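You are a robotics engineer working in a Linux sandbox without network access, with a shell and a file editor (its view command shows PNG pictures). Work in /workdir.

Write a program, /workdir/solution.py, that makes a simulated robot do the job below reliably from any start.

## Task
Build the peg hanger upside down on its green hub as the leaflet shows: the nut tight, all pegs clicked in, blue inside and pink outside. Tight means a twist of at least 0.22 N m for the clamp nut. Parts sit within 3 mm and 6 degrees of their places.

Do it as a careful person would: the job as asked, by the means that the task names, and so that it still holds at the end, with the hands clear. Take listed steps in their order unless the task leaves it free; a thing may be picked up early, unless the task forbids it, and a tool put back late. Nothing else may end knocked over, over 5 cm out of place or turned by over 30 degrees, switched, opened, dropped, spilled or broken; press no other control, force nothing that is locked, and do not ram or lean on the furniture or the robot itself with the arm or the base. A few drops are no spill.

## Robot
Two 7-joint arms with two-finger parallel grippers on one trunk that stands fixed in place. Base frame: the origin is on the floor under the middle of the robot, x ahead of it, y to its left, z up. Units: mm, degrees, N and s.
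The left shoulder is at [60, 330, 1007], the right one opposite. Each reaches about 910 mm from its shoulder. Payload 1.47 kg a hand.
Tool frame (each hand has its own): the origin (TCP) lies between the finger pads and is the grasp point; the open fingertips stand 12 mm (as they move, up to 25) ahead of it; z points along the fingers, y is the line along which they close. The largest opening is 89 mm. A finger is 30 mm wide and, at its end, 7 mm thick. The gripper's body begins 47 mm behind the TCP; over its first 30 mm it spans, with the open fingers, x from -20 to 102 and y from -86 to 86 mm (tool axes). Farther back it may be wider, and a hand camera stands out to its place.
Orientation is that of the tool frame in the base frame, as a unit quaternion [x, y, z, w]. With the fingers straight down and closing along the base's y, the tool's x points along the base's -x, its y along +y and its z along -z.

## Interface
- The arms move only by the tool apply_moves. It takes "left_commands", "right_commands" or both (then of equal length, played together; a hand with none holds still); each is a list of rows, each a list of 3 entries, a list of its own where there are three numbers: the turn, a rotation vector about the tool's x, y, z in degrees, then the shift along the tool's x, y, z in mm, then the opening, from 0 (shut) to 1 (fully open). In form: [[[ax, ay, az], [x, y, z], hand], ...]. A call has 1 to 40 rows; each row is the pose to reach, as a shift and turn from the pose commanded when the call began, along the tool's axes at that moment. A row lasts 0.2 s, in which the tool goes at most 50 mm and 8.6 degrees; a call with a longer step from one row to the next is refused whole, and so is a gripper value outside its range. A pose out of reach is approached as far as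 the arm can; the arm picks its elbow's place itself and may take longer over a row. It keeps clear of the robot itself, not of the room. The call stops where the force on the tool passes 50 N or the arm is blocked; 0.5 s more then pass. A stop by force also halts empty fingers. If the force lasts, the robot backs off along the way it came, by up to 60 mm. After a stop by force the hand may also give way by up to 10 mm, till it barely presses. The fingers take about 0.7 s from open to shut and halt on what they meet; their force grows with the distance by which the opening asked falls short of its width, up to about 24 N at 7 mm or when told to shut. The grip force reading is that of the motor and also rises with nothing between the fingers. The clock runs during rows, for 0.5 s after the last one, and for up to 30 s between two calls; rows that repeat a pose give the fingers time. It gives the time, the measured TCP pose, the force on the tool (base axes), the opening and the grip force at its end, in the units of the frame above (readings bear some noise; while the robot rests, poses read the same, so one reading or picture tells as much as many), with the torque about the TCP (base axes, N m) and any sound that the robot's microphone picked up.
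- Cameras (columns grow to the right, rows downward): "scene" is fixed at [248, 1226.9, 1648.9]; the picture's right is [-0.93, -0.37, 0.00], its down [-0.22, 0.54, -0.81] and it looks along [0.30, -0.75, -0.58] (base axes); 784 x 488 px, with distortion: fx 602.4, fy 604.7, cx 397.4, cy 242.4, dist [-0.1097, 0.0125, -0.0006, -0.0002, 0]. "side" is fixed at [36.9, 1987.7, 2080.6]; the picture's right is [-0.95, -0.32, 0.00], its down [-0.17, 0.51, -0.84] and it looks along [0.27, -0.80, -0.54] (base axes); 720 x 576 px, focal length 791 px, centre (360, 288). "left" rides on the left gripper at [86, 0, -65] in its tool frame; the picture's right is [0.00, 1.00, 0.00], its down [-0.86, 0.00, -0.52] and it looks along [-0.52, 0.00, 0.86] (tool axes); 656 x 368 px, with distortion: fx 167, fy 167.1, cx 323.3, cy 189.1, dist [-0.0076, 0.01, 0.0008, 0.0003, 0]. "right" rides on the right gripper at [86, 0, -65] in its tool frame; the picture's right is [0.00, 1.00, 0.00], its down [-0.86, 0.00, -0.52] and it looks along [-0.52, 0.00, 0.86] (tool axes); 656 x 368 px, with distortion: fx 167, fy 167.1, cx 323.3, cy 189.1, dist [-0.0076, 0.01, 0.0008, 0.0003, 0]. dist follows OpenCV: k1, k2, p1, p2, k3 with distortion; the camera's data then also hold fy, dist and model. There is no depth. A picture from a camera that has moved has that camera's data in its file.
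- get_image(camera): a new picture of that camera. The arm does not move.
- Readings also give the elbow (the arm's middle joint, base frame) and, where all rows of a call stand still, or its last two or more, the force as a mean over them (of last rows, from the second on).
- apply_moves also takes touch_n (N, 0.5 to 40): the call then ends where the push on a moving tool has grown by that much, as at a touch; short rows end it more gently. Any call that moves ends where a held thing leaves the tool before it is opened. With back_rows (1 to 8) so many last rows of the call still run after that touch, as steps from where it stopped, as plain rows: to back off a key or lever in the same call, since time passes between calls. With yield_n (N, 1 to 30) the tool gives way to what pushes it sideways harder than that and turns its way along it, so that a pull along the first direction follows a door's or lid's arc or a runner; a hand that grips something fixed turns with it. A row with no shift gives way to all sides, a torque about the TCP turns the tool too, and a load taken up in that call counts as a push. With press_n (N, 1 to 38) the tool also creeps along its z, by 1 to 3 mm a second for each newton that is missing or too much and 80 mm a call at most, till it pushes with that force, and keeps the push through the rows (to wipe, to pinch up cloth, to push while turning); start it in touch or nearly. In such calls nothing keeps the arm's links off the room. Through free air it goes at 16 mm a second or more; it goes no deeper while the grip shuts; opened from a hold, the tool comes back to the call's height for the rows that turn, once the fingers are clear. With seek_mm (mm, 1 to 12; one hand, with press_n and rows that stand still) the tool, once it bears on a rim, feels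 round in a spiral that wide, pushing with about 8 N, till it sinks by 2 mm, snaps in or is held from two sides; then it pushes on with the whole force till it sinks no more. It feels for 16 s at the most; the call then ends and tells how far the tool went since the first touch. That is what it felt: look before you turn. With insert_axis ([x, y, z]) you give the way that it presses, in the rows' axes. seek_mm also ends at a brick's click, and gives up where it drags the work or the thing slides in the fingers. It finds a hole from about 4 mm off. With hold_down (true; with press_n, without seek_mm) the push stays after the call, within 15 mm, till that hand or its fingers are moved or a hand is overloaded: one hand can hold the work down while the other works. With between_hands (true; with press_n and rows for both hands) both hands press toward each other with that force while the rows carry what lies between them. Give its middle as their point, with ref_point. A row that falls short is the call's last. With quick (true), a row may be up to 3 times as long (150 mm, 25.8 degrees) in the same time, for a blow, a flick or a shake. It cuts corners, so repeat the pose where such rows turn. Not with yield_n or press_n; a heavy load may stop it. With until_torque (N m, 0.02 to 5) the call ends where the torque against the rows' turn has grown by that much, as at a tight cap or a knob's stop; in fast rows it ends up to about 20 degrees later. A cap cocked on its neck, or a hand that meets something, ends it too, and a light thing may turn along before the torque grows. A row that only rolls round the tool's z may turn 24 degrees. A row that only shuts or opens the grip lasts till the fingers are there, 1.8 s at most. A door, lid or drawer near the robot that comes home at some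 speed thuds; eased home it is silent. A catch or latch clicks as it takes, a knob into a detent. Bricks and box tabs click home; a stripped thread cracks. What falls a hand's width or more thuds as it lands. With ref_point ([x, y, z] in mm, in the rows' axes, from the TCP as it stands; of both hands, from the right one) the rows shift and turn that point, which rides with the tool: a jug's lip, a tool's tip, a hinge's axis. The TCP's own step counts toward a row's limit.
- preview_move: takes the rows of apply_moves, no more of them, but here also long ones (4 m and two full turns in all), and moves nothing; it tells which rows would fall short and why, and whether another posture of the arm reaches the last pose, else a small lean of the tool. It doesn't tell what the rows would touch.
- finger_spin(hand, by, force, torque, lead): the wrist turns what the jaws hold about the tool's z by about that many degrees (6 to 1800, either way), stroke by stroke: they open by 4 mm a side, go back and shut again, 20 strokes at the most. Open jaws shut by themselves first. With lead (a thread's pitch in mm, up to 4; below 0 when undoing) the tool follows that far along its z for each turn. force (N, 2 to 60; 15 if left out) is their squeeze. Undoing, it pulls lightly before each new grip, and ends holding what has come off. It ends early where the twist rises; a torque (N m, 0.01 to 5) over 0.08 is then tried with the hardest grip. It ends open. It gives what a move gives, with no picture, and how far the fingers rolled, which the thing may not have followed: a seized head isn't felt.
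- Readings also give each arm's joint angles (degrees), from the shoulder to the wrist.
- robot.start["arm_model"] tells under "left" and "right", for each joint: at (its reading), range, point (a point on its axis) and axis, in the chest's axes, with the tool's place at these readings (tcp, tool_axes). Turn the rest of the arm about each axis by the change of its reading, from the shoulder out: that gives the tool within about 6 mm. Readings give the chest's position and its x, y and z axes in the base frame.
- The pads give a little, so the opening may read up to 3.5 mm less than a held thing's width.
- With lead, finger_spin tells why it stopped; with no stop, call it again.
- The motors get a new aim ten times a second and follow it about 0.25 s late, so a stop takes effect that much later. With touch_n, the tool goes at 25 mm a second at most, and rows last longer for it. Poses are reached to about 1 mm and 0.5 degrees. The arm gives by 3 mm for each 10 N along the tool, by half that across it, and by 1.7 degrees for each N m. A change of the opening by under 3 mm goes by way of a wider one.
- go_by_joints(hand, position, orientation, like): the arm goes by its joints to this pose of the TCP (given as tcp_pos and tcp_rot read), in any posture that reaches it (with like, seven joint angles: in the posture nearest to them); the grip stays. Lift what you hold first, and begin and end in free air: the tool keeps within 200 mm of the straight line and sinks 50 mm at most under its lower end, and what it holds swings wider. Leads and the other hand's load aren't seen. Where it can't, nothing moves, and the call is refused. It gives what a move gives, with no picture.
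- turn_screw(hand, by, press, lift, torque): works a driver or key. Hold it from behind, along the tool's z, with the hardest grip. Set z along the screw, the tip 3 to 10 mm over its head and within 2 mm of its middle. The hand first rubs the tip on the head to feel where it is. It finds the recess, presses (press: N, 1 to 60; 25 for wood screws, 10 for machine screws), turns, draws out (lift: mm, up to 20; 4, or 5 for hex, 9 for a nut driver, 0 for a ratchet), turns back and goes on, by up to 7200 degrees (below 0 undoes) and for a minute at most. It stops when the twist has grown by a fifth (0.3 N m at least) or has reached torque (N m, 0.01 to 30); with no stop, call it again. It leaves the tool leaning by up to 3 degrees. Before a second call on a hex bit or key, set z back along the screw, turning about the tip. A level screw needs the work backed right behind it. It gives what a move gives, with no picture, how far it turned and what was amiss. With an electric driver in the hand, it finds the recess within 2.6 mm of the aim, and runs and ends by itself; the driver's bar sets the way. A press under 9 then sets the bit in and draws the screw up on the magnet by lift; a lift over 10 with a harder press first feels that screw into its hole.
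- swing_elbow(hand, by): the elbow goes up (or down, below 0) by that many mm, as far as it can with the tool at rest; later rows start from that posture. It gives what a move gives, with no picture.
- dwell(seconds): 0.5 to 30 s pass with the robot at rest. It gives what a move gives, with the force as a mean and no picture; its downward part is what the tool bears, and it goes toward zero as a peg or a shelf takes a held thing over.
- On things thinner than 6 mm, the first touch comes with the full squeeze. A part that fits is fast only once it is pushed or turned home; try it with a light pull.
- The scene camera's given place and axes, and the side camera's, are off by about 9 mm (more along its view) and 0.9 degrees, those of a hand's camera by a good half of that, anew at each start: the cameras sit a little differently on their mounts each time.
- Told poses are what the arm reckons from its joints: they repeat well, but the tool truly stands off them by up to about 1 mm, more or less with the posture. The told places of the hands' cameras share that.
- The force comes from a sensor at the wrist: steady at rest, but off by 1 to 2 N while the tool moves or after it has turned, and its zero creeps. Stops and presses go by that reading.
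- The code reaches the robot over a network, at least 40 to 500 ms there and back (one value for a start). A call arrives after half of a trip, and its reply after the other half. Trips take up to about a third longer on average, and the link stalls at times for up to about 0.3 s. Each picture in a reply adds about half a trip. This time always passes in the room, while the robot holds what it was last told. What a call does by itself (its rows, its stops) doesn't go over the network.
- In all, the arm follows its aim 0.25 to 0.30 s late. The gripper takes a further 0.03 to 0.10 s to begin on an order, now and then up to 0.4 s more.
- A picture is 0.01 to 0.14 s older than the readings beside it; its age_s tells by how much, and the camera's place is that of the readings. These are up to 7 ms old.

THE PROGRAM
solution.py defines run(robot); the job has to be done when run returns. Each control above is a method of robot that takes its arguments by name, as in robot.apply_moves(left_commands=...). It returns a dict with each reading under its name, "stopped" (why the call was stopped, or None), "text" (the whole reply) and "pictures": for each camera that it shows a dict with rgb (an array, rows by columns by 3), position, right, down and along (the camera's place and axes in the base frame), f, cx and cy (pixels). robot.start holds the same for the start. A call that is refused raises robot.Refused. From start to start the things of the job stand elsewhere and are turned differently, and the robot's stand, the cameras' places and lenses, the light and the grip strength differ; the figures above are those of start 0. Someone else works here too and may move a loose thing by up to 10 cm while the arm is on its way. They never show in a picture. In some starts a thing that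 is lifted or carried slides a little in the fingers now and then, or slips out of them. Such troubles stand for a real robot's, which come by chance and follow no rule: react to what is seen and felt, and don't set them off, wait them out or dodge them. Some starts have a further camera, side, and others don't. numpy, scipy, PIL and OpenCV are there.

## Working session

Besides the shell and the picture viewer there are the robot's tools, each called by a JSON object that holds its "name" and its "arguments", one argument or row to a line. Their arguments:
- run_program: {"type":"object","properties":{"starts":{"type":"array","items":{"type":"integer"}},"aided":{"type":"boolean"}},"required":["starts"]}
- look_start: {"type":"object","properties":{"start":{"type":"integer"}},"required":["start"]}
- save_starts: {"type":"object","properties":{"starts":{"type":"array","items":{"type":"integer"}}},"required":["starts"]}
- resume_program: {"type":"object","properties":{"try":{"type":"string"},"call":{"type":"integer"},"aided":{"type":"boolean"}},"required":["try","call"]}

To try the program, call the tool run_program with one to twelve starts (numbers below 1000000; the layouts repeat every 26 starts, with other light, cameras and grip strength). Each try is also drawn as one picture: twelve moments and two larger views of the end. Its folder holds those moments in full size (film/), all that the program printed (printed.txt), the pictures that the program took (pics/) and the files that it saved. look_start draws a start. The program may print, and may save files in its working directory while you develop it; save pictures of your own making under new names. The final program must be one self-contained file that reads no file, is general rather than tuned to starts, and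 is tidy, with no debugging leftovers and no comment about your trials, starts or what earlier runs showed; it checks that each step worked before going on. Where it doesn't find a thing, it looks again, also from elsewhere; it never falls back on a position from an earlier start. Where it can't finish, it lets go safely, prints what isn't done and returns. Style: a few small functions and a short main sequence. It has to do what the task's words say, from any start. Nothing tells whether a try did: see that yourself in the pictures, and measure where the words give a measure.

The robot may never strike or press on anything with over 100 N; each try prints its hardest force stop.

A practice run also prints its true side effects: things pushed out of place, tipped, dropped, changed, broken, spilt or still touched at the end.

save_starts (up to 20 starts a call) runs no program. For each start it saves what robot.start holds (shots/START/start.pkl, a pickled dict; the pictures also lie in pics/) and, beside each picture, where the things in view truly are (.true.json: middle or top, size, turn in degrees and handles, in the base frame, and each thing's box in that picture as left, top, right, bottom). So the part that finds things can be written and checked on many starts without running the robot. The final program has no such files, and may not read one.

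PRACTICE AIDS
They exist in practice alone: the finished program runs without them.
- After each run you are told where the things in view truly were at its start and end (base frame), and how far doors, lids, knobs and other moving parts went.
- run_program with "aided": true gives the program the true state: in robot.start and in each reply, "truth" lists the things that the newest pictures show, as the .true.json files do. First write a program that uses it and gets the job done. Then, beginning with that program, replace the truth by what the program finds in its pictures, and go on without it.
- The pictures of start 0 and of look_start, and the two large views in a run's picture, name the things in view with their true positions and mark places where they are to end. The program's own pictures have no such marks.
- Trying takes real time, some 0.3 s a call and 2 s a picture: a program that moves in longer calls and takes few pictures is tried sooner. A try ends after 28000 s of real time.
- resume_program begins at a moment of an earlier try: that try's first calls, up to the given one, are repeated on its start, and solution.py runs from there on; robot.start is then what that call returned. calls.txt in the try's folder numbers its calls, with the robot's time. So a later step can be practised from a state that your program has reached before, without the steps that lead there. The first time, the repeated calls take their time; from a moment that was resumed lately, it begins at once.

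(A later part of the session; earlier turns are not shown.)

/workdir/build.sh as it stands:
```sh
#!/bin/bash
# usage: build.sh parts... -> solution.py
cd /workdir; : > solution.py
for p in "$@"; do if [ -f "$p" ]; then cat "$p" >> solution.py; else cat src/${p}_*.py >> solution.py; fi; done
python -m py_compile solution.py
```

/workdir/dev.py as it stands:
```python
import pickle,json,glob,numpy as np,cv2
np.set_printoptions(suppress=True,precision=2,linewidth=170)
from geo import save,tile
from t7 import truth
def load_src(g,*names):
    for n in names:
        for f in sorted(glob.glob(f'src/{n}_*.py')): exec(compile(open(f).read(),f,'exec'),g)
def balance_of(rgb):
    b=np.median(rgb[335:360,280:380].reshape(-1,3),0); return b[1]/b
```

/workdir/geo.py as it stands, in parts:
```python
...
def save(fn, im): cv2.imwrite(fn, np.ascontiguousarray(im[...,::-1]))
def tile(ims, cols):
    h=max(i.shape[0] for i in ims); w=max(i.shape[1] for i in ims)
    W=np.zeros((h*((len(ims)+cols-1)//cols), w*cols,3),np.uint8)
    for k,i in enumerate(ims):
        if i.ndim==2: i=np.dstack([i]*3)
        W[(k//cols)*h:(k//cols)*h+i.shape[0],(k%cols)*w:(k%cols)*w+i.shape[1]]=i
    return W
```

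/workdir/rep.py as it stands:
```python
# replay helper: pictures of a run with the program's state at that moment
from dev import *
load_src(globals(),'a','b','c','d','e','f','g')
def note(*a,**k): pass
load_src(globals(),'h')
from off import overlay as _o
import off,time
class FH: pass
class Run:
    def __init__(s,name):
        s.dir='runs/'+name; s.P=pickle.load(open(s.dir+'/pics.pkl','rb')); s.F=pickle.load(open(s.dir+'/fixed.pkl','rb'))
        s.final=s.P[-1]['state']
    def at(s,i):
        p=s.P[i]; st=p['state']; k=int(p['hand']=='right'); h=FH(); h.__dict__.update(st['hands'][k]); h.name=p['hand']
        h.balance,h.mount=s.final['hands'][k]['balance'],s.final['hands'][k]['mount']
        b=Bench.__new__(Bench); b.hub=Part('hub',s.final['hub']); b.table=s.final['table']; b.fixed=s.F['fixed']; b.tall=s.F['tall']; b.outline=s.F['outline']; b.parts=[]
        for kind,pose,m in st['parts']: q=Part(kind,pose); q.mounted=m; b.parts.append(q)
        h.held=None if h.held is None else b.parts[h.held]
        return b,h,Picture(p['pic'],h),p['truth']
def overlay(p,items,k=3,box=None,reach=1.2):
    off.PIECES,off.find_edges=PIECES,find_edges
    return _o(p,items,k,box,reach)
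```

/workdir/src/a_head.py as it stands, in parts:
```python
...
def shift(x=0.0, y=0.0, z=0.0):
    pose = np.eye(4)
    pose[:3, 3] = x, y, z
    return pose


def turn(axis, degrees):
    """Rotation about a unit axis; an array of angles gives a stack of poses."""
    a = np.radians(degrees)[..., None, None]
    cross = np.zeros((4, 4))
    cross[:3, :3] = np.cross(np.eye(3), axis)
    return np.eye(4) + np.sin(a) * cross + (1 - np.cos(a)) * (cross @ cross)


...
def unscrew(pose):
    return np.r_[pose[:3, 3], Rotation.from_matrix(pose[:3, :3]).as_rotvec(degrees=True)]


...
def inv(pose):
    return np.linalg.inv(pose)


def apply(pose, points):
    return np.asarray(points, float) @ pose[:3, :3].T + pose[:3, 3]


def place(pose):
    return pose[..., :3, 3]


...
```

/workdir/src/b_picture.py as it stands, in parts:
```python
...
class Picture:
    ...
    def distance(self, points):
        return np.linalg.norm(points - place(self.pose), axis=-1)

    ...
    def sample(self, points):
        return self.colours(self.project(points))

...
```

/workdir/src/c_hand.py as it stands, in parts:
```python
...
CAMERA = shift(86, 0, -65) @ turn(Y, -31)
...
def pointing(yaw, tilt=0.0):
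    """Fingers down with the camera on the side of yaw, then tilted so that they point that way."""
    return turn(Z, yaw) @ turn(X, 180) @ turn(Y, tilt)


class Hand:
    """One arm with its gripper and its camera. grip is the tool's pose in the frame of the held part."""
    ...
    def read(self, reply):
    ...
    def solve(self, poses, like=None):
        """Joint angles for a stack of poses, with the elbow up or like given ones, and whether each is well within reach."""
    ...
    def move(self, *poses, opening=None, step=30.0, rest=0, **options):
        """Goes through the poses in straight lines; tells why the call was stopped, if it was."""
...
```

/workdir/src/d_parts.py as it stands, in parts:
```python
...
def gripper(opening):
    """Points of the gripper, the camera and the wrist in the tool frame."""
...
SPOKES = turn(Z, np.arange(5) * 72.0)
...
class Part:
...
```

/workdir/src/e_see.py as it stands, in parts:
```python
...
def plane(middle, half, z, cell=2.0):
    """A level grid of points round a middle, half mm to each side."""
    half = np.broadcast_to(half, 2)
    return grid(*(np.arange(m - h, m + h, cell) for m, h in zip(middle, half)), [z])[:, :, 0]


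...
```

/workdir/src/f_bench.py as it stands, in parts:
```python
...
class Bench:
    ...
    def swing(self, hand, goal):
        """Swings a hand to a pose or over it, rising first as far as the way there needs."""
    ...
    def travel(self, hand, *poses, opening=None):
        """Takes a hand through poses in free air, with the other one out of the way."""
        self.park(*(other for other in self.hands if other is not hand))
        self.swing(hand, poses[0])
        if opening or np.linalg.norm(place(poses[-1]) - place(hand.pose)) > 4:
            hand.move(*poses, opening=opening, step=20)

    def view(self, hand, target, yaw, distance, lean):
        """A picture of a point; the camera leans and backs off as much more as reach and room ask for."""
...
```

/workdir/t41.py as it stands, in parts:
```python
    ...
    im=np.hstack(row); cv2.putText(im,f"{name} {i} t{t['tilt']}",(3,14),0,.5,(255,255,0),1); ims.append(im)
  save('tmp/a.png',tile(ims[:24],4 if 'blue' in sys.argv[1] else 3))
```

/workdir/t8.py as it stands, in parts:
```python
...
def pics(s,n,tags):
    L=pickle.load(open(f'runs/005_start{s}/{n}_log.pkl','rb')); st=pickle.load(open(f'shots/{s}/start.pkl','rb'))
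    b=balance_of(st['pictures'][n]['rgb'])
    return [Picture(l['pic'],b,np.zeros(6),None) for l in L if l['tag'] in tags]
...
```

```bash
cd /workdir; for d in runs/01[1-4]* runs/017* runs/019*; do echo "== $d"; head -c 1500 $d/printed.txt; done; ls tmp/*.py; cat shots/0/pics/*scene*.true.json | head -c 1500
```

```text
== runs/011_start0
dict_keys(['stopped', 'text', 't', 'left_tcp_pos', 'left_tcp_rot', 'left_ft_force', 'left_ft_torque', 'left_grip_width', 'left_grip_force', 'left_joint angles', 'left_elbow', 'right_tcp_pos', 'right_tcp_rot', 'right_ft_force', 'right_ft_torque', 'right_grip_width', 'right_grip_force', 'right_joint angles', 'right_elbow', 'chest position', 'chest axes', 'taken', 'truth', 'pictures', 'arm_model']) dict_keys(['left'])
== runs/012_start0
Traceback (most recent call last):
  File "solution.py", line 347, in run
    try: _run(SPY)
         ~~~~^^^^^
  File "solution.py", line 306, in run
    h.swing(shift(z=105) @ goal)
    ~~~~~~~^^^^^^^^^^^^^^^^^^^^^
  File "solution.py", line 259, in swing
    self.read(self.robot.go_by_joints(
              ~~~~~~~~~~~~~~~~~~~~~~~^
  File "solution.py", line 330, in call
    try: r = getattr(s.robot, name)(**k)
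             ~~~~~~~~~~~~~~~~~~~~~~^^^^^
Refused: it found no way there; nothing moved
== runs/013_start0
Traceback (most recent call last):
  File "solution.py", line 297, in run
    R.swing(shift(430, -130, 1000) @ pointing(yaw))
    ~~~~~~~^^^^^^^^^^^^^^^^^^^^^^^^^^^^^^^^^^^^^^^^
  File "solution.py", line 259, in swing
    self.read(self.robot.go_by_joints(
              ~~~~~~~~~~~~~~~~~~~~~~~^
Refused: it found no way there; nothing moved
== runs/014_start0
== runs/017_start7
[ 11.7  13.2  -1.7 119.   32.5  36.5 104.8] [599.3 188.1 890.1]
left hand would fall short: row 1 (row 1: joint 7 at its end (1 is at the shoulder); short by 18.0 mm and 4.0 degrees; another posture of the arm reaches the last pose)
same NO it found no way there; nothing moved 0.3
same NO it found no way there; nothing moved 0.3
same NO it found no way there; nothing moved 0.3
same NO it found no way there; nothing moved 0.3
nolike NO it found no way there; nothing moved 0.8
nolike NO it found no way there; nothing moved 0.7
via0.3 OK 152.0 [ 14.6  25.4   1.  100.4  17.2  39.9  30.7] [ 15.  25.   0. 101.  18.  40.  30.] 1.4
via0.6 OK 154.4 [ 18.6  37.5   2.7  81.8   2.1  43.8 -43.9] [ 21.  37.   0.  82.   4.  44. -45.] 1.6
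via0.8 OK 156.4 [ 23.3  45.7   1.4  69.1  -6.5  46.6 -94.4] [ 24.  45.   0.  70.  -5.  46. -95.] 1.2
via1 OK 158.5 [  27.2   53.7    1.    56.9  -16.    48.9 -143.9] [  28.   53.    0.   57.  -15.   49. -145.] 1.1
via1 OK 159.5 [  27.    53.4    1.3   57.5  -16.1   48.5 -144.3] [  28.   53.    0.   57.  -15.   49. -145.] 0.5
back NO it found no way there; nothing moved 0.3
back NO it found no way there; nothing moved 0.4
back NO it found no way there; nothing moved 0.6
up20 OK 161.3 [  26.9   52.7    1.7   55.6  -15.8   51.2 -145. ] [  28.   53.    0.   56.  -14.   51. -146.] 0.8
back NO it found no way there; nothing moved 0.3
up50 OK 162.8 [  26.9   52.2    2.2   51.3  -15.5   55.7 -146.1] [  28.   52.    0.   52.  -13.   55. -147.] 0.7
back NO it found n== runs/019_start0
{'stopped': 'the jaws are shut, and hold nothing', 't': 2.8, 'chest position': [0.2, -0.1, 1007.1], 'chest axes': [[1.0, 0.0, 0.0], [0.0, 1.0, 0.0], [0.0, 0.0, 1.0]], 'fingers rolled': 0.0, 'strokes': 0}
tmp/b_old.py
tmp/drop.py
tmp/m1.py
tmp/m2.py
tmp/m3.py
tmp/m4.py
tmp/m5.py
tmp/model0.py
tmp/near.py
tmp/spy.py
tmp/torque.py
tmp/x1.py
{"time_s": 0.0, "things": [{"name": "hanger arm", "centre": [537.0, 418.0, 727.0], "size": [153.0, 18.0, 14.0], "yaw": 44.0, "tilt": 0, "foot_top_z": [720.0, 734.0], "box": [385, 351, 455, 381]}, {"name": "hanger arm", "centre": [597.0, 323.0, 727.0], "size": [153.0, 18.0, 14.0], "yaw": 175.0, "tilt": 0, "foot_top_z": [720.0, 734.0], "box": [378, 314, 444, 344]}, {"name": "hanger arm", "centre": [500.0, 210.0, 727.0], "size": [153.0, 18.0, 14.0], "yaw": 75.0, "tilt": 0, "foot_top_z": [720.0, 734.0], "box": [446, 287, 487, 330]}, {"name": "hanger arm", "centre": [718.0, 401.0, 727.0], "size": [153.0, 18.0, 14.0], "yaw": 175.0, "tilt": 0, "foot_top_z": [720.0, 734.0],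 "box": [315, 322, 379, 353]}, {"name": "hanger arm", "centre": [779.0, 285.0, 727.0], "size": [153.0, 18.0, 14.0], "yaw": 51.0, "tilt": 0, "foot_top_z": [720.0, 734.0], "box": [313, 284, 375, 312]}, {"name": "swivel peg", "centre": [532.0, -185.0, 767.0], "size": [18.0, 15.0, 81.0], "yaw": 0.0, "tilt": 0, "foot_top_z": [727.0, 808.0], "box": [494, 191, 502, 216]}, {"name": "swivel peg", "centre": [580.0, -185.0, 767.0], "size": [18.0, 15.0, 81.0], "yaw": 0.0, "tilt": 0, "foot_top_z": [727.0, 808.0], "box": [478, 188, 485, 212]}, {"name": "swivel peg", "centre": [628.0, -245.0, 767.0], "size": [18.0, 15.0, 81.0], "yaw": 0.0, "tilt": 0, "foot_top_z": [727.0, 808.0], "box": [468, 175, 475, 198]}, {"name": "swivel peg", "centre": [676.0, -185.0, 767.0], "size": [18.0, 15.0, 81.0], "yaw": 0.0, "tilt": 0, "foot_top_z": 
```

View /workdir/runs/020_start4/film.png

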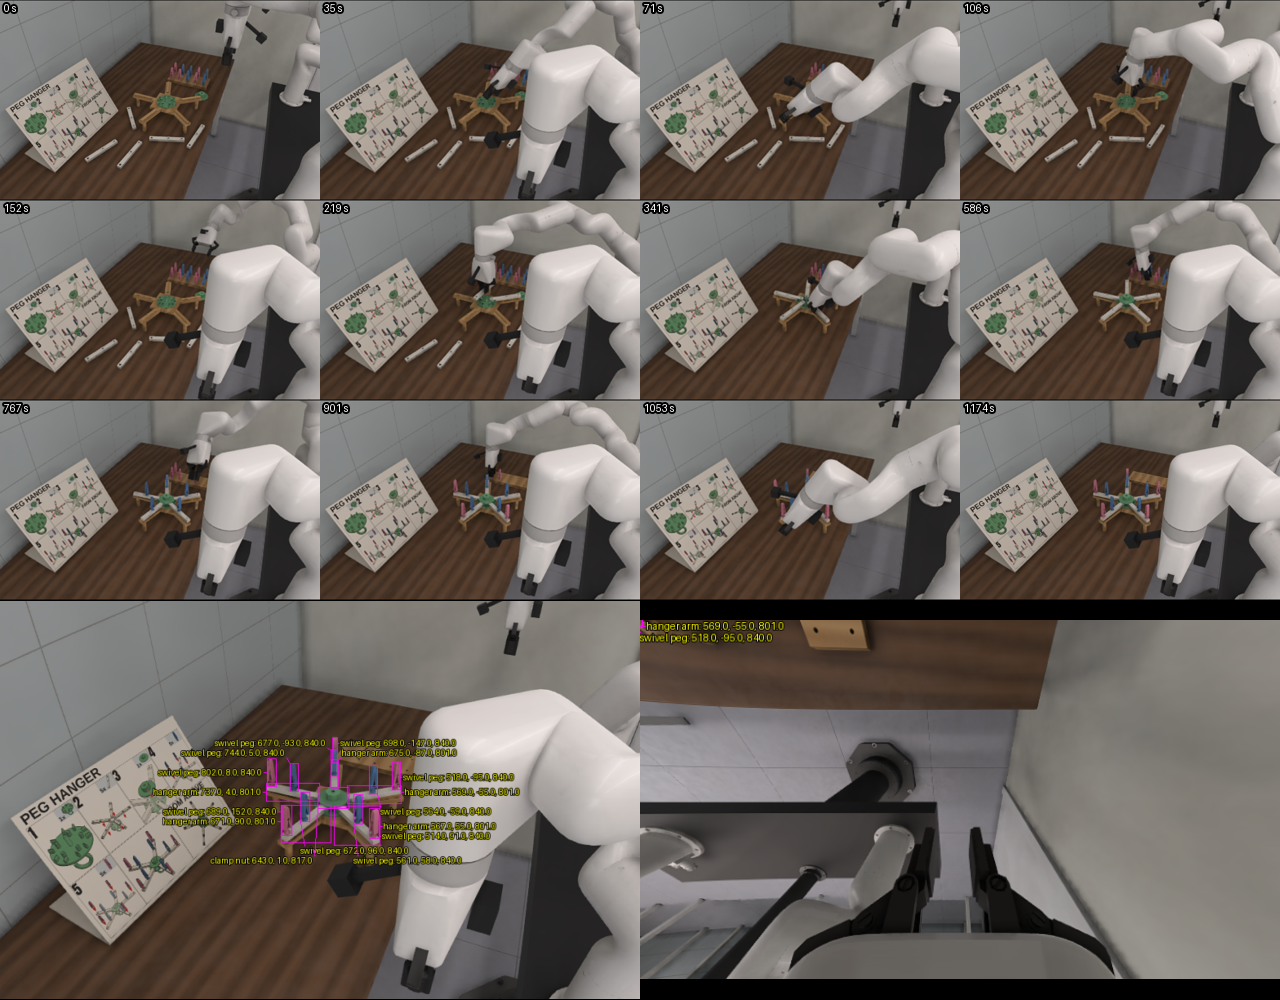

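```bash
cd /workdir; export OMP_NUM_THREADS=1; cat > t42.py <<'EOF'
from rep import *
r=Run('020_start4')
ims=[]
for i in (6,8,41,42,43,47,48,49):
    b,h,p,t=r.at(i)
    hub=b.hub.pose
    pts=plane(place(hub)[:2],75,hub[2,3]+8,0.4)
    im=np.clip(p.sample(pts)*1.6,0,255).astype(np.uint8)[::-1,::-1].copy()
    cv2.putText(im,f"{i} {p.distance(place(hub)):.0f}",(3,14),0,.5,(255,255,0),1); ims.append(im)
save('tmp/a.png',tile(ims,4))
EOF
python t42.py
```

```text
(no output)
```

View /workdir/tmp/a.png

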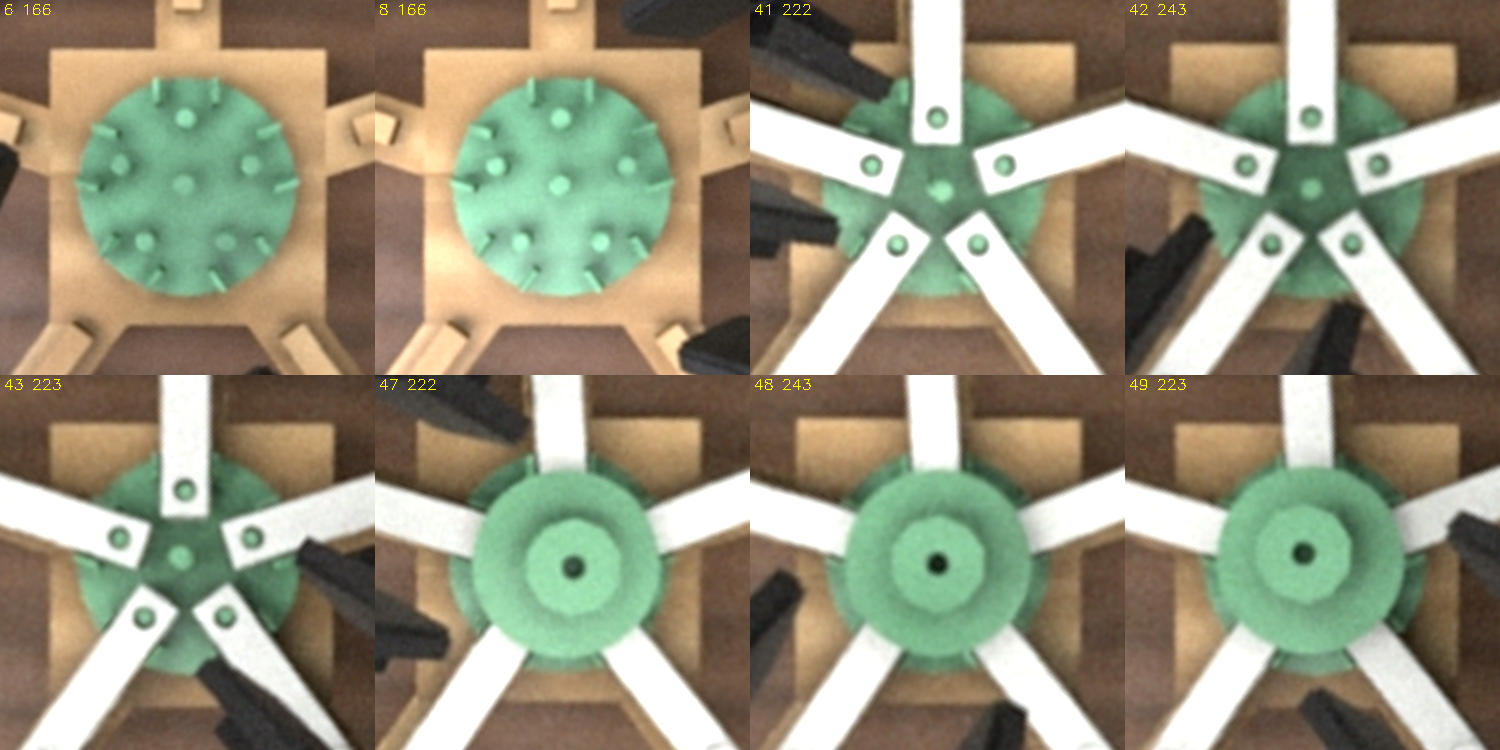

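```bash
cd /workdir; cat > tmp/play.py <<'EOF'

def run(robot):
    import pickle
    st = pickle.load(open("/workdir/runs/020_start4/pics.pkl", "rb"))[-1]["state"] if False else STATE
    hand = Hand(robot, "left")
    hand.mount, hand.balance = np.array(st["mount"]), np.array(st["balance"])
    hub = np.array(st["hub"]); out = {}
    def looks(tag):
        hand.move(shift(z=40) @ hand.pose, opening=60)
        out[tag] = []
        for yaw in (-90, -30, 30, 90):
            pose = hub @ shift(z=10) @ pointing(yaw, 20) @ shift(z=-125) @ inv(CAMERA)
            print(hand.swing(hand.solve(shift(z=25) @ pose)[0][0]), end=" ")
            hand.move(pose)
            r = robot.get_image(camera="left")
            out[tag].append((r["pictures"]["left"], hand.pose, hand.width))
            hand.move(shift(z=25) @ pose)
        t = r["truth"]
        print(tag, [x["yaw"] for x in t if x["name"] == "clamp nut"], sorted((round(x["yaw"]), x["centre"][:2]) for x in t if x["name"] == "hanger arm"))
        pickle.dump(out, open("play.pkl", "wb"))
    grip = shift(z=-10) @ hand.pose
    looks("A")
    for tag, by in (("B", 8), ("C", -8)):
        hand.swing(hand.solve(shift(z=45) @ grip)[0][0])
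        hand.move(shift(z=45) @ grip, grip, opening=48, step=10)
        hand.move(opening=0)
        base = hand.pose
        print(hand.move(*[base @ turn(Z, a) for a in np.arange(1, 17) * by / 16], until_torque=0.15), unscrew(inv(base) @ hand.pose).round(1), robot.dwell(seconds=0.5)["left_ft_torque"])
        hand.move(opening=48)
        looks(tag)
    tool = hub @ SPOKES[3] @ shift(150, 22, 3 + 24) @ pointing(0)
    hand.swing(hand.solve(shift(z=60) @ tool)[0][0])
    hand.move(shift(z=60) @ tool, tool, opening=0, step=10)
    for y in range(4, 20, 2):
        hand.move(hub @ SPOKES[3] @ shift(150, 22 - y, 27) @ pointing(0), step=1)
        r = robot.dwell(seconds=0.5)
        t = robot.get_image(camera="left")["truth"] + robot.get_image(camera="scene")["truth"]
        print(y, r["left_ft_force"], sorted({(round(x["yaw"]), tuple(x["centre"][:2])) for x in t if x["name"] == "hanger arm"}))
        if np.linalg.norm(r["left_ft_force"]) > 8: break
    hand.move(tool)
    looks("D")
EOF
python - <<'EOF'
import pickle,numpy as np
st=pickle.load(open('/workdir/runs/020_start4/pics.pkl','rb'))[-1]['state']
open('/workdir/tmp/play.py','a').write("STATE = %r\n"%dict(hub=st['hub'].tolist(),mount=st['hands'][0]['mount'].tolist(),balance=st['hands'][0]['balance'].tolist()))
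print(st['hub'].round(3))
EOF
./build.sh a b c d tmp/play.py
```

```text
[[ 1.00000e+00  2.00000e-03  0.00000e+00  6.43544e+02]
 [-2.00000e-03  1.00000e+00  0.00000e+00 -2.81000e-01]
 [ 0.00000e+00  0.00000e+00  1.00000e+00  7.93901e+02]
 [ 0.00000e+00  0.00000e+00  0.00000e+00  1.00000e+00]]
```

{"name": "resume_program", "arguments": {
  "try": "020_start4",
  "call": 241,
  "aided": true
}}

```text
start 4: the program crashed; ended at 665 s after 78 calls; force stops 13, the hardest at 84 N; side effects: ph knob is still touched; picture: runs/024_start4/film.png
truly, at the start (base frame, mm): hanger arm middle [574.0, 166.0, 727.0], turned -161.0 degrees; hanger arm middle [802.0, 331.0, 727.0], turned -113.0 degrees; hanger arm middle [784.0, 102.0, 727.0], turned 129.0 degrees; hanger arm middle [461.0, 100.0, 727.0], turned -99.0 degrees; hanger arm middle [683.0, 301.0, 727.0], turned -97.0 degrees; swivel peg middle [532.0, -285.0, 767.0], turned 0.0 degrees; swivel peg middle [580.0, -285.0, 767.0], turned 0.0 degrees; swivel peg middle [628.0, -345.0, 767.0], turned 0.0 degrees; swivel peg middle [676.0, -285.0, 767.0], turned 0.0 degrees; swivel peg middle [532.0, -345.0, 767.0], turned 0.0 degrees; swivel peg middle [724.0, -345.0, 767.0], turned 0.0 degrees; swivel peg middle [628.0, -285.0, 767.0], turned 0.0 degrees; swivel peg middle [724.0, -285.0, 767.0], turned 0.0 degrees; swivel peg middle [676.0, -345.0, 767.0], turned 0.0 degrees; swivel peg middle [580.0, -345.0, 767.0], turned 0.0 degrees; clamp nut middle [519.0, -198.0, 731.0], turned -16.0 degrees
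truly, at the end (base frame, mm): hanger arm middle [631.0, -58.0, 830.0], turned -95.0 degrees; hanger arm middle [593.0, 113.0, 800.0], turned 122.0 degrees; hanger arm middle [549.0, 18.0, 808.0], turned -171.0 degrees; hanger arm middle [724.0, -3.0, 835.0], turned -23.0 degrees; hanger arm middle [700.0, 105.0, 815.0], turned 51.0 degrees; swivel peg middle [532.0, -285.0, 767.0], turned 0.0 degrees; swivel peg middle [580.0, -285.0, 767.0], turned 0.0 degrees; swivel peg middle [628.0, -345.0, 767.0], turned 0.0 degrees; swivel peg middle [676.0, -285.0, 767.0], turned 0.0 degrees; swivel peg middle [532.0, -345.0, 767.0], turned 0.0 degrees; swivel peg middle [628.0, -285.0, 767.0], turned 0.0 degrees; swivel peg middle [676.0, -345.0, 767.0], turned 0.0 degrees; swivel peg middle [580.0, -345.0, 767.0], turned 0.0 degrees; clamp nut middle [638.0, 37.0, 833.0], turned -50.0 degrees; hanger hub middle [644.0, 30.0, 789.0], turned -115.0 degrees; leaflet middle [986.0, 280.0, 853.0], turned -96.0 degrees
t 56 N (the readings are from after the stop); the commanded pose is now the measured one A [-20.0] [(-141, [569.0, -57.0]), (-69, [675.0, -87.0]), (2, [737.0, 4.0]), (76, [668.0, 90.0]), (147, [566.0, 53.0])]
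None [ 0.2  0.7 -0.1 -0.4  0.3  8. ] [0.36, 0.07, 0.03]
None stopped (left hand): the force on the tool passed its limit at 65 N (the readings are from after the stop); the commanded pose is now the measured one stopped (left hand): the force on the tool passed its limit at 60 N (the readings are from after the stop); the commanded pose is now the measured one stopped (left hand): the force on the tool passed its limit at 58 N (the readings are from after the stop); the commanded pose is now the measured one B [-24.0] [(-144, [565.0, -71.0]), (-68, [673.0, -102.0]), (5, [733.0, -9.0]), (73, [668.0, 73.0]), (149, [562.0, 34.0])]
stopped in row 4 (left hand): the torque grew by the amount asked; the commanded pose is now the measured one [-0.2  0.3  0.   0.   0.  -0.7] [0.01, -0.01, -0.06]
None stopped (left hand): the force on the tool passed its limit at 59 N (the readings are from after the stop); the commanded pose is now the measured one stopped (left hand): the force on the tool passed its limit at 57 N (the readings are from after the stop); the commanded pose is now the measured one stopped (left hand): the force on the tool passed its limit at 54 N (the readings are from after the stop); the commanded pose is now the measured one C [-25.0] [(-146, [567.0, -53.0]), (-69, [675.0, -87.0]), (1, [737.0, 1.0]), (76, [668.0, 90.0]), (147, [566.0, 53.0])]
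Traceback (most recent call last):
  File "solution.py", line 472, in run
    hand.move(hub @ SPOKES[3] @ shift(150, 22 - y, 27) @ pointing(0), step=1)
    ~~~~~~~~~^^^^^^^^^^^^^^^^^^^^^^^^^^^^^^^^^^^^^^^^^^^^^^^^^^^^^^^^^^^^^^^^
  File "solution.py", line 331, in move
    return self.read(self.robot.apply_moves(**{self.name + "_commands": rows}, **options))
                     ~~~~~~~~~~~~~~~~~~~~~~^^^^^^^^^^^^^^^^^^^^^^^^^^^^^^^^^^^^^^^^^^^^^^
Refused: the rows must be a list of 1 to 40 entries
```

```bash
cd /workdir; python - <<'EOF'
s=open('tmp/play.py').read()
s=s.replace('''            pose = hub @ shift(z=10) @ pointing(yaw, 20) @ shift(z=-125) @ inv(CAMERA)
''','''            pose = next(p for p in (hub @ shift(z=10) @ pointing(yaw, 10) @ shift(z=-d) @ inv(CAMERA) for d in range(130, 300, 5)) if apply(p, gripper(60))[:, 2].min() > hub[2, 3] + 48)
''')
s=s.replace('''            print(hand.swing(hand.solve(shift(z=25) @ pose)[0][0]), end=" ")
            hand.move(pose)''','''            assert not hand.swing(hand.solve(shift(z=25) @ pose)[0][0])
            assert not hand.move(pose)''')
s=s.replace("np.arange(1, 17) * by / 16], until_torque=0.15)","np.arange(1, 17) * by / 16], until_torque=0.2)")
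s=s.replace('''        base = hand.pose
        print(hand.move(*[base @ turn(Z, a) for a in np.arange(1, 17) * by / 16], until_torque=0.2), unscrew(inv(base) @ hand.pose).round(1), robot.dwell(seconds=0.5)["left_ft_torque"])
''','''        base = hand.pose
        zero = robot.dwell(seconds=0.5)["left_ft_torque"][2]
        for a in np.arange(1, 17) * by / 10:
            hand.move(base @ turn(Z, a))
            twist = robot.dwell(seconds=0.5)["left_ft_torque"][2] - zero
            print(round(unscrew(inv(base) @ hand.pose)[5], 1), round(twist, 2), end="; ")
            if abs(twist) > 0.2: break
''')
s=s.replace("hand.swing(hand.solve(shift(z=60) @ tool)[0][0])\n    hand.move(shift(z=60) @ tool, tool, opening=0, step=10)","assert not hand.swing(hand.solve(shift(z=90) @ tool)[0][0])\n    hand.move(shift(z=90) @ tool, opening=0)\n    assert not hand.move(tool, step=5, touch_n=5)")
s=s.replace("shift(150, 22, 3 + 24)","shift(150, 24, 4 + 24)").replace("shift(150, 22 - y, 27)","shift(150, 24 - y, 28)").replace("range(4, 20, 2)","range(2, 22, 2)").replace("> 8: break","> 6: break")
s=s.replace('sorted((round(x["yaw"]), x["centre"][:2]) for x in t if x["name"] == "hanger arm"))','sorted((round(x["yaw"]), x["centre"][:2]) for x in t if x["name"] == "hanger arm"), [x for x in t if "hub" in x["name"]])')
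open('tmp/play.py','w').write(s)
EOF
./build.sh a b c d tmp/play.py; cat shots/*/pics/*.true.json | grep -o '"name": "[a-z ]*"' | sort | uniq -c
```

```text
    104 "name": "clamp nut"
    520 "name": "hanger arm"
   1040 "name": "swivel peg"
```

{"name": "resume_program", "arguments": {
  "try": "020_start4",
  "call": 241,
  "aided": true
}}

```text
start 4: the program crashed; ended at 569 s after 18 calls; force stops 1, the hardest at 50 N; side effects: ph knob is still touched; picture: runs/025_start4/film.png
truly, at the start (base frame, mm): hanger arm middle [574.0, 166.0, 727.0], turned -161.0 degrees; hanger arm middle [802.0, 331.0, 727.0], turned -113.0 degrees; hanger arm middle [784.0, 102.0, 727.0], turned 129.0 degrees; hanger arm middle [461.0, 100.0, 727.0], turned -99.0 degrees; hanger arm middle [683.0, 301.0, 727.0], turned -97.0 degrees; swivel peg middle [532.0, -285.0, 767.0], turned 0.0 degrees; swivel peg middle [580.0, -285.0, 767.0], turned 0.0 degrees; swivel peg middle [628.0, -345.0, 767.0], turned 0.0 degrees; swivel peg middle [676.0, -285.0, 767.0], turned 0.0 degrees; swivel peg middle [532.0, -345.0, 767.0], turned 0.0 degrees; swivel peg middle [724.0, -345.0, 767.0], turned 0.0 degrees; swivel peg middle [628.0, -285.0, 767.0], turned 0.0 degrees; swivel peg middle [724.0, -285.0, 767.0], turned 0.0 degrees; swivel peg middle [676.0, -345.0, 767.0], turned 0.0 degrees; swivel peg middle [580.0, -345.0, 767.0], turned 0.0 degrees; clamp nut middle [519.0, -198.0, 731.0], turned -16.0 degrees
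truly, at the end (base frame, mm): hanger arm middle [675.0, -87.0, 801.0], turned -69.0 degrees; hanger arm middle [566.0, 54.0, 801.0], turned 146.0 degrees; hanger arm middle [569.0, -56.0, 801.0], turned -142.0 degrees; hanger arm middle [737.0, 4.0, 801.0], turned 3.0 degrees; hanger arm middle [670.0, 90.0, 801.0], turned 74.0 degrees; swivel peg middle [532.0, -285.0, 767.0], turned 0.0 degrees; swivel peg middle [580.0, -285.0, 767.0], turned 0.0 degrees; swivel peg middle [628.0, -345.0, 767.0], turned 0.0 degrees; swivel peg middle [676.0, -285.0, 767.0], turned 0.0 degrees; swivel peg middle [532.0, -345.0, 767.0], turned 0.0 degrees; swivel peg middle [724.0, -345.0, 767.0], turned 0.0 degrees; swivel peg middle [628.0, -285.0, 767.0], turned 0.0 degrees; swivel peg middle [724.0, -285.0, 767.0], turned 0.0 degrees; swivel peg middle [676.0, -345.0, 767.0], turned 0.0 degrees; swivel peg middle [580.0, -345.0, 767.0], turned 0.0 degrees; clamp nut middle [643.0, 1.0, 817.0], turned -20.0 degrees
Traceback (most recent call last):
  File "solution.py", line 459, in run
    looks("A")
    ~~~~~^^^^^
  File "solution.py", line 450, in looks
    assert not hand.swing(hand.solve(shift(z=25) @ pose)[0][0])
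           ^^^^^^^^^^^^^^^^^^^^^^^^^^^^^^^^^^^^^^^^^^^^^^^^^^^^
AssertionError
```

View /workdir/runs/025_start4/film.png

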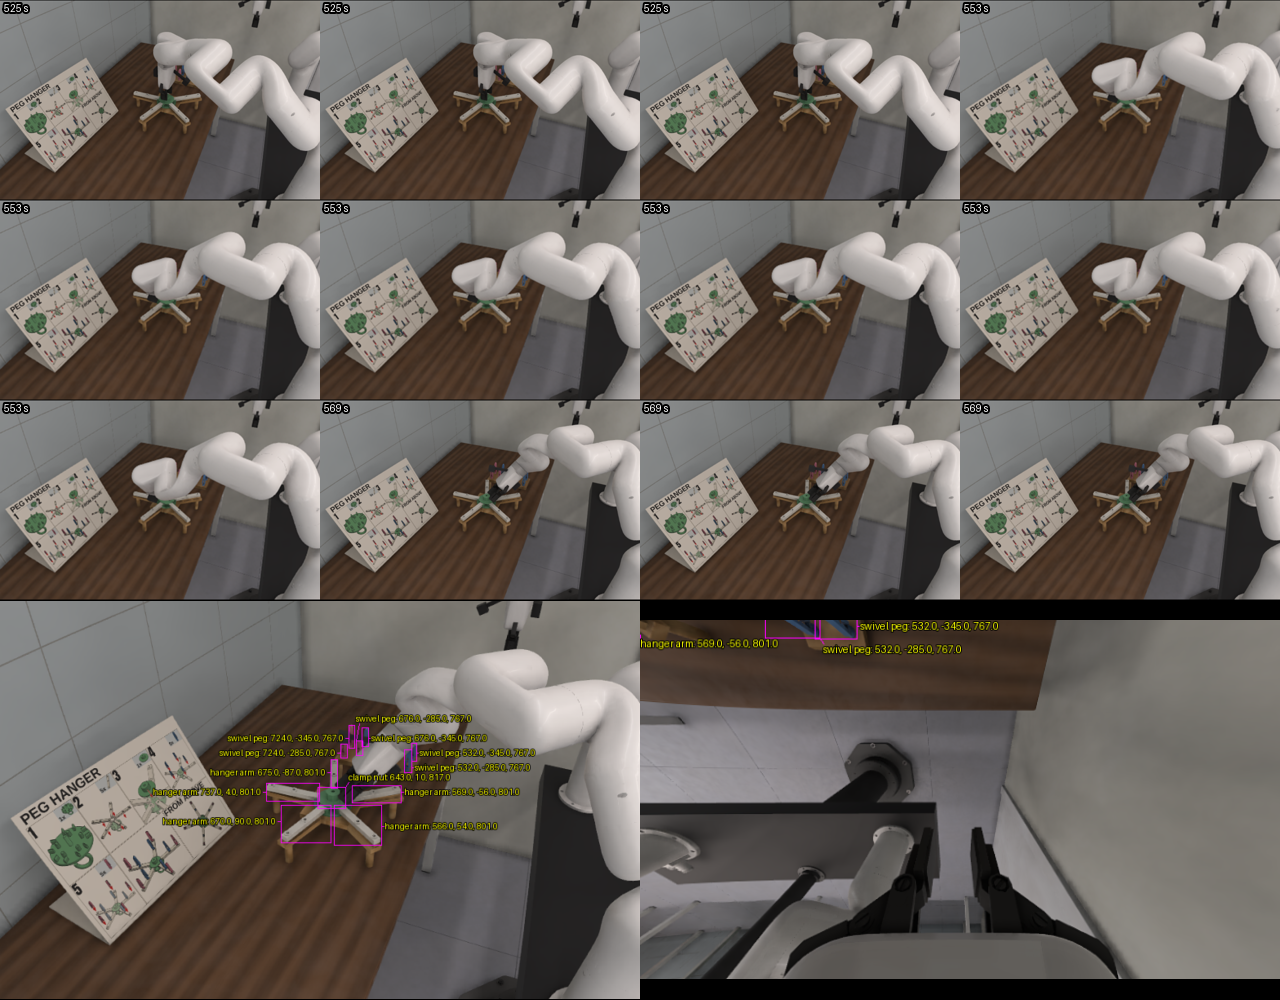

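```bash
cd /workdir; tail -20 runs/025_start4/calls.txt; ls runs/025_start4 runs/025_start4/pics; sed -n 1,32p tmp/play.py | cut -c1-220
```

```text
240 525.1 s finger_spin
241 546.3 s finger_spin
242 547.4 s apply_moves
243 549.1 s go_by_joints
244 550.7 s go_by_joints
245 552.4 s go_by_joints
246 553.5 s apply_moves
247 553.6 s get_image
248 555.5 s apply_moves
249 557.4 s go_by_joints
250 559.3 s go_by_joints
251 560.2 s apply_moves
252 560.4 s get_image
253 561.6 s apply_moves
254 563.6 s go_by_joints
255 565.5 s go_by_joints
256 566.5 s apply_moves
257 566.6 s get_image
258 567.8 s apply_moves
259 569.1 s go_by_joints
runs/025_start4:
calls.txt
film
film.png
pics
printed.txt
solution.py

runs/025_start4/pics:
292_left.json
292_left.png
297_left.json
297_left.png
302_left.json
302_left.png

def run(robot):
    import pickle
    st = pickle.load(open("/workdir/runs/020_start4/pics.pkl", "rb"))[-1]["state"] if False else STATE
    hand = Hand(robot, "left")
    hand.mount, hand.balance = np.array(st["mount"]), np.array(st["balance"])
    hub = np.array(st["hub"]); out = {}
    def looks(tag):
        hand.move(shift(z=40) @ hand.pose, opening=60)
        out[tag] = []
        for yaw in (-90, -30, 30, 90):
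            pose = next(p for p in (hub @ shift(z=10) @ pointing(yaw, 10) @ shift(z=-d) @ inv(CAMERA) for d in range(130, 300, 5)) if apply(p, gripper(60))[:, 2].min() > hub[2, 3] + 48)
            assert not hand.swing(hand.solve(shift(z=25) @ pose)[0][0])
            assert not hand.move(pose)
            r = robot.get_image(camera="left")
            out[tag].append((r["pictures"]["left"], hand.pose, hand.width))
            hand.move(shift(z=25) @ pose)
        t = r["truth"]
        print(tag, [x["yaw"] for x in t if x["name"] == "clamp nut"], sorted((round(x["yaw"]), x["centre"][:2]) for x in t if x["name"] == "hanger arm"), [x for x in t if "hub" in x["name"]])
        pickle.dump(out, open("play.pkl", "wb"))
    grip = shift(z=-10) @ hand.pose
    looks("A")
    for tag, by in (("B", 8), ("C", -8)):
        hand.swing(hand.solve(shift(z=45) @ grip)[0][0])
        hand.move(shift(z=45) @ grip, grip, opening=48, step=10)
        hand.move(opening=0)
        base = hand.pose
        zero = robot.dwell(seconds=0.5)["left_ft_torque"][2]
        for a in np.arange(1, 17) * by / 10:
            hand.move(base @ turn(Z, a))
            twist = robot.dwell(seconds=0.5)["left_ft_torque"][2] - zero
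            print(round(unscrew(inv(base) @ hand.pose)[5], 1), round(twist, 2), end="; ")
```

```bash
cd /workdir; cat > mkstate.py <<'EOF'
# writes tmp/state.py: restore(bench) from the state of a run at picture i (dev only)
import pickle,sys,numpy as np,zlib,base64
name,i=sys.argv[1],int(sys.argv[2])
P=pickle.load(open(f'runs/{name}/pics.pkl','rb')); F=pickle.load(open(f'runs/{name}/fixed.pkl','rb'))
st=P[i]['state']; fin=P[-1]['state']
blob=base64.b64encode(zlib.compress(pickle.dumps(dict(st=st,fin=fin,F=dict(F,fixed=F['fixed'].astype(np.float16),tall=F['tall'].astype(np.float16)))))).decode()
open('tmp/state.py','w').write(f'''
def restore(bench):
    import pickle, zlib, base64
    d = pickle.loads(zlib.decompress(base64.b64decode("{blob}")))
    st, fin, F = d["st"], d["fin"], d["F"]
    bench.hub, bench.table, bench.fixed, bench.tall, bench.outline = Part("hub", fin["hub"]), fin["table"], F["fixed"].astype(float), F["tall"].astype(float), F["outline"]
    for kind, pose, mounted in st["parts"]:
        bench.parts.append(Part(kind, pose)); bench.parts[-1].mounted = mounted
    for hand, h in zip(bench.hands, fin["hands"]):
        hand.mount, hand.balance, hand.opening = h["mount"], h["balance"], hand.width
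''')
print(P[i]['n'],len(blob))
EOF
python mkstate.py 020_start4 46
cat > tmp/play.py <<'EOF'

def build(bench):
    restore(bench)
    hand, robot, hub = bench.hands[0], SPY, bench.hub.pose
    def looks(tag):
        hand.move(shift(z=40) @ hand.pose, opening=60)
        for yaw in (-90, -30, 30, 90):
            bench.view(hand, place(hub) + 10 * Z, yaw, 150, 15)
        t = SPY.truth
        print(tag, len(SPY.pics), [x["yaw"] for x in t if x["name"] == "clamp nut"], sorted((round(x["yaw"]), x["centre"][:2]) for x in t if x["name"] == "hanger arm"), [x for x in t if "hub" in x["name"]])
    grip = shift(z=-10) @ hand.pose
    looks("A")
    for tag, by in (("B", 8), ("C", -8)):
        bench.travel(hand, shift(z=45) @ grip)
        hand.move(grip, opening=48, step=10)
        hand.move(opening=0)
        base = hand.pose
        zero = robot.dwell(seconds=0.5)["left_ft_torque"][2]
        for a in np.arange(1, 17) * by / 10:
            hand.move(base @ turn(Z, a))
            twist = robot.dwell(seconds=0.5)["left_ft_torque"][2] - zero
            print(round(unscrew(inv(base) @ hand.pose)[5], 1), round(twist, 2), end="; ")
            if abs(twist) > 0.2: break
        hand.move(opening=48)
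        looks(tag)
    tool = hub @ SPOKES[3] @ shift(150, 24, 28) @ pointing(180)
    bench.travel(hand, shift(z=60) @ tool, opening=0.1)
    assert not hand.move(tool, step=5, touch_n=5)
    for y in range(2, 22, 2):
        hand.move(hub @ SPOKES[3] @ shift(150, 24 - y, 28) @ pointing(180), step=1)
        r = robot.dwell(seconds=0.5)
        t = robot.get_image(camera="left")["truth"]
        print(y, r["left_ft_force"], sorted({(round(x["yaw"]), tuple(x["centre"][:2])) for x in t if x["name"] == "hanger arm"}))
        if np.linalg.norm(r["left_ft_force"]) > 5: break
    hand.move(tool)
    looks("D")
EOF
./build.sh a b c d e f g h tmp/spy.py tmp/state.py tmp/play.py
```

```text
244 213632
```

{"name": "resume_program", "arguments": {
  "try": "020_start4",
  "call": 241,
  "aided": true
}}

```text
start 4: the program ran to its end; ended at 701 s after 113 calls; force stops 0; side effects: none; picture: runs/026_start4/film.png
truly, at the start (base frame, mm): hanger arm middle [574.0, 166.0, 727.0], turned -161.0 degrees; hanger arm middle [802.0, 331.0, 727.0], turned -113.0 degrees; hanger arm middle [784.0, 102.0, 727.0], turned 129.0 degrees; hanger arm middle [461.0, 100.0, 727.0], turned -99.0 degrees; hanger arm middle [683.0, 301.0, 727.0], turned -97.0 degrees; swivel peg middle [532.0, -285.0, 767.0], turned 0.0 degrees; swivel peg middle [580.0, -285.0, 767.0], turned 0.0 degrees; swivel peg middle [628.0, -345.0, 767.0], turned 0.0 degrees; swivel peg middle [676.0, -285.0, 767.0], turned 0.0 degrees; swivel peg middle [532.0, -345.0, 767.0], turned 0.0 degrees; swivel peg middle [724.0, -345.0, 767.0], turned 0.0 degrees; swivel peg middle [628.0, -285.0, 767.0], turned 0.0 degrees; swivel peg middle [724.0, -285.0, 767.0], turned 0.0 degrees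; swivel peg middle [676.0, -345.0, 767.0], turned 0.0 degrees; swivel peg middle [580.0, -345.0, 767.0], turned 0.0 degrees; clamp nut middle [519.0, -198.0, 731.0], turned -16.0 degrees
truly, at the end (base frame, mm): hanger arm middle [673.0, -88.0, 801.0], turned -70.0 degrees; hanger arm middle [567.0, 56.0, 801.0], turned 145.0 degrees; hanger arm middle [564.0, -50.0, 801.0], turned -149.0 degrees; hanger arm middle [737.0, 3.0, 801.0], turned 2.0 degrees; hanger arm middle [671.0, 90.0, 801.0], turned 73.0 degrees; swivel peg middle [532.0, -285.0, 767.0], turned 0.0 degrees; swivel peg middle [580.0, -285.0, 767.0], turned 0.0 degrees; swivel peg middle [628.0, -345.0, 767.0], turned 0.0 degrees; swivel peg middle [676.0, -285.0, 767.0], turned 0.0 degrees; swivel peg middle [532.0, -345.0, 767.0], turned 0.0 degrees; swivel peg middle [724.0, -345.0, 767.0], turned 0.0 degrees; swivel peg middle [628.0, -285.0, 767.0], turned 0.0 degrees; swivel peg middle [724.0, -285.0, 767.0], turned 0.0 degrees; swivel peg middle [676.0, -345.0, 767.0], turned 0.0 degrees; swivel peg middle [580.0, -345.0, 767.0], turned 0.0 degrees; clamp nut middle [643.0, 1.0, 817.0], turned -21.0 degrees
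A 4 [-19.0] [(-141, [569.0, -56.0]), (-69, [676.0, -87.0]), (3, [737.0, 4.0]), (74, [670.0, 90.0]), (146, [566.0, 54.0])] [{'name': 'hanger hub', 'centre': [643.0, 0.0, 772.0], 'size': [92.0, 92.0, 98.0], 'yaw': -89.0, 'tilt': 0, 'foot_top_z': [723.0, 821.0]}]
0.5 0.01; 1.5 0.04; 1.8 0.42; B 8 [-21.0] [(-143, [568.0, -54.0]), (-70, [673.0, -88.0]), (2, [737.0, 1.0]), (72, [672.0, 89.0]), (144, [568.0, 56.0])] [{'name': 'hanger hub', 'centre': [643.0, 0.0, 772.0], 'size': [92.0, 92.0, 98.0], 'yaw': -91.0, 'tilt': 0, 'foot_top_z': [723.0, 821.0]}]
-0.5 0.01; -1.4 -0.07; -1.8 -0.43; C 12 [-19.0] [(-141, [570.0, -57.0]), (-69, [676.0, -87.0]), (3, [737.0, 4.0]), (74, [670.0, 90.0]), (146, [566.0, 53.0])] [{'name': 'hanger hub', 'centre': [643.0, 0.0, 772.0], 'size': [92.0, 92.0, 98.0], 'yaw': -89.0, 'tilt': 0, 'foot_top_z': [723.0, 821.0]}]
2 [1.1, -0.7, 4.8] [(-142, (569.0, -56.0)), (-69, (675.0, -88.0)), (3, (737.0, 3.0)), (73, (670.0, 89.0)), (146, (566.0, 54.0))]
4 [1.2, -1.3, 6.5] [(-143, (568.0, -55.0)), (-70, (674.0, -88.0)), (2, (737.0, 2.0)), (73, (672.0, 89.0)), (145, (567.0, 55.0))]
D 18 [-21.0] [(-149, [564.0, -50.0]), (-70, [673.0, -88.0]), (2, [737.0, 3.0]), (73, [671.0, 90.0]), (145, [567.0, 56.0])] [{'name': 'hanger hub', 'centre': [643.0, 1.0, 772.0], 'size': [92.0, 92.0, 98.0], 'yaw': -90.0, 'tilt': 0, 'foot_top_z': [723.0, 821.0]}]
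The peg hanger is built.
```

```bash
cd /workdir
for f in runs/015_start0 runs/016_start0 runs/016_start11 runs/020_start6 runs/021_start31; do echo == $f; grep -n -B7 "slipped" $f/trace.txt | grep -v "^.*pic \|last look" | cut -c1-170; grep -c PLAN $f/trace.txt;  done 2>&1 | head -70
```

```text
== runs/015_start0
170-144 311.8 apply l 8r {'touch_n': 5} [526.0, 407.9, 747.2] F [-0.3, -0.1, 0.1] w 28.1  
171-145 313.0 apply l 1r  [525.8, 407.9, 747.0] F [-0.2, 0.3, 0.1] w 17.9  
172-146 315.7 apply l 10r  [525.6, 407.7, 827.4] F [0.2, -0.1, -0.8] w 17.9  
173-147 317.0 apply l 2r  [524.8, 407.6, 872.0] F [-0.2, -0.1, -0.5] w 17.9  
174-148 320.0 go_by l   [601.2, 323.6, 882.6] F [-0.3, -1.7, -0.7] w 0.0 ['heard: thud', 'stopped (left hand): the held thing left the tool'] 
175:   # TROUBLE a part slipped out of the fingers
22
== runs/016_start0
385-316 730.9 apply l 5r  [579.0, -246.2, 841.2] F [0.4, 0.3, 0.3] w 26.2  
388-318 735.0 apply l 15r {'touch_n': 5} [578.8, -244.8, 781.1] F [0.4, -0.1, -0.1] w 26.2  
389-319 736.2 apply l 1r  [578.9, -244.9, 781.3] F [0.3, -0.3, 0.2] w 12.5  
390-320 738.9 apply l 10r  [577.7, -244.8, 861.0] F [0.2, 0.3, -0.1] w 12.2  
391-321 741.7 go_by l   [801.8, 102.0, 908.7] F [-0.1, -0.3, 0.0] w 0.0 ['stopped (left hand): the held thing left the tool'] 
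392:   # TROUBLE a part slipped out of the fingers
21
== runs/016_start11
104-101 195.7 go_by l   [668.6, 111.2, 874.2] F [-0.3, 0.4, -0.2] w 88.7  
105-102 197.5 apply l 6r  [668.7, 111.2, 778.1] F [-0.3, 0.8, 0.0] w 27.5  
108-104 200.2 apply l 9r {'touch_n': 5} [668.5, 111.0, 749.2] F [-0.3, 0.0, 0.3] w 27.5  
109-105 201.2 apply l 1r  [668.5, 111.0, 749.2] F [0.0, -0.2, 0.0] w 18.8  
110-106 204.0 apply l 21r  [631.5, 175.1, 763.5] F [0.1, -0.5, -0.3] w 0.0 ['stopped in row 11 (left hand): the held thing left the tool'] 
111:   # TROUBLE a part slipped out of the fingers
2
== runs/020_start6
114-111 168.0 go_by l   [657.6, 54.8, 844.9] F [0.4, 0.1, 0.4] w 88.8  
115-112 170.2 apply l 4r  [656.9, 52.4, 778.1] F [0.3, 0.2, -0.1] w 27.6  
118-114 172.5 apply l 8r {'touch_n': 5} [657.6, 53.1, 750.6] F [0.1, -0.1, 0.2] w 27.6  
119-115 173.5 apply l 1r  [657.5, 53.1, 750.5] F [-0.1, -0.2, 0.1] w 18.0  
120-116 175.4 apply l 11r  [666.4, 71.2, 777.7] F [-0.8, -0.3, -1.2] w 0.0 ['stopped in row 7 (left hand): the held thing left the tool'] 
121:   # TROUBLE a part slipped out of the fingers
--
213-195 300.1 go_by l   [622.9, 167.1, 857.3] F [0.2, 0.3, 0.1] w 28.0  
214-196 301.7 apply l 5r  [623.1, 167.9, 775.8] F [-0.1, 0.0, 0.5] w 28.0  
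217-198 304.2 apply l 9r {'touch_n': 5} [622.4, 168.2, 748.4] F [-0.1, 0.3, 0.0] w 28.0  
218-199 305.2 apply l 1r  [622.4, 168.2, 748.5] F [0.1, 0.1, 0.1] w 18.0  
219-200 307.7 apply l 10r  [622.0, 167.7, 811.6] F [-0.2, 0.2, 0.7] w 0.0 ['stopped in row 10 (left hand): the held thing left the tool'] 
220:   # TROUBLE a part slipped out of the fingers
15
== runs/021_start31
153-151 269.8 go_by l   [446.6, 433.9, 888.2] F [0.0, 0.0, -0.3] w 42.8 ['JOINTS [5.0, -0.0, -5.0, 0.0, -1.0, -0.0, 0.0]'] 
154-152 271.9 apply l 7r  [446.0, 433.5, 774.8] F [0.1, -0.2, -0.2] w 28.1  
157-154 274.6 apply l 8r {'touch_n': 5} [447.0, 433.8, 748.0] F [-0.1, 0.0, 0.3] w 28.1  
158-155 275.7 apply l 1r  [447.1, 433.8, 748.0] F [0.2, 0.0, 0.2] w 18.0  
159-156 278.6 apply l 10r  [445.5, 433.5, 821.5] F [0.3, 0.0, 0.8] w 0.0 ['stopped in row 10 (left hand): the held thing left the tool'] 
160:   # TROUBLE a part slipped out of the fingers
0
```

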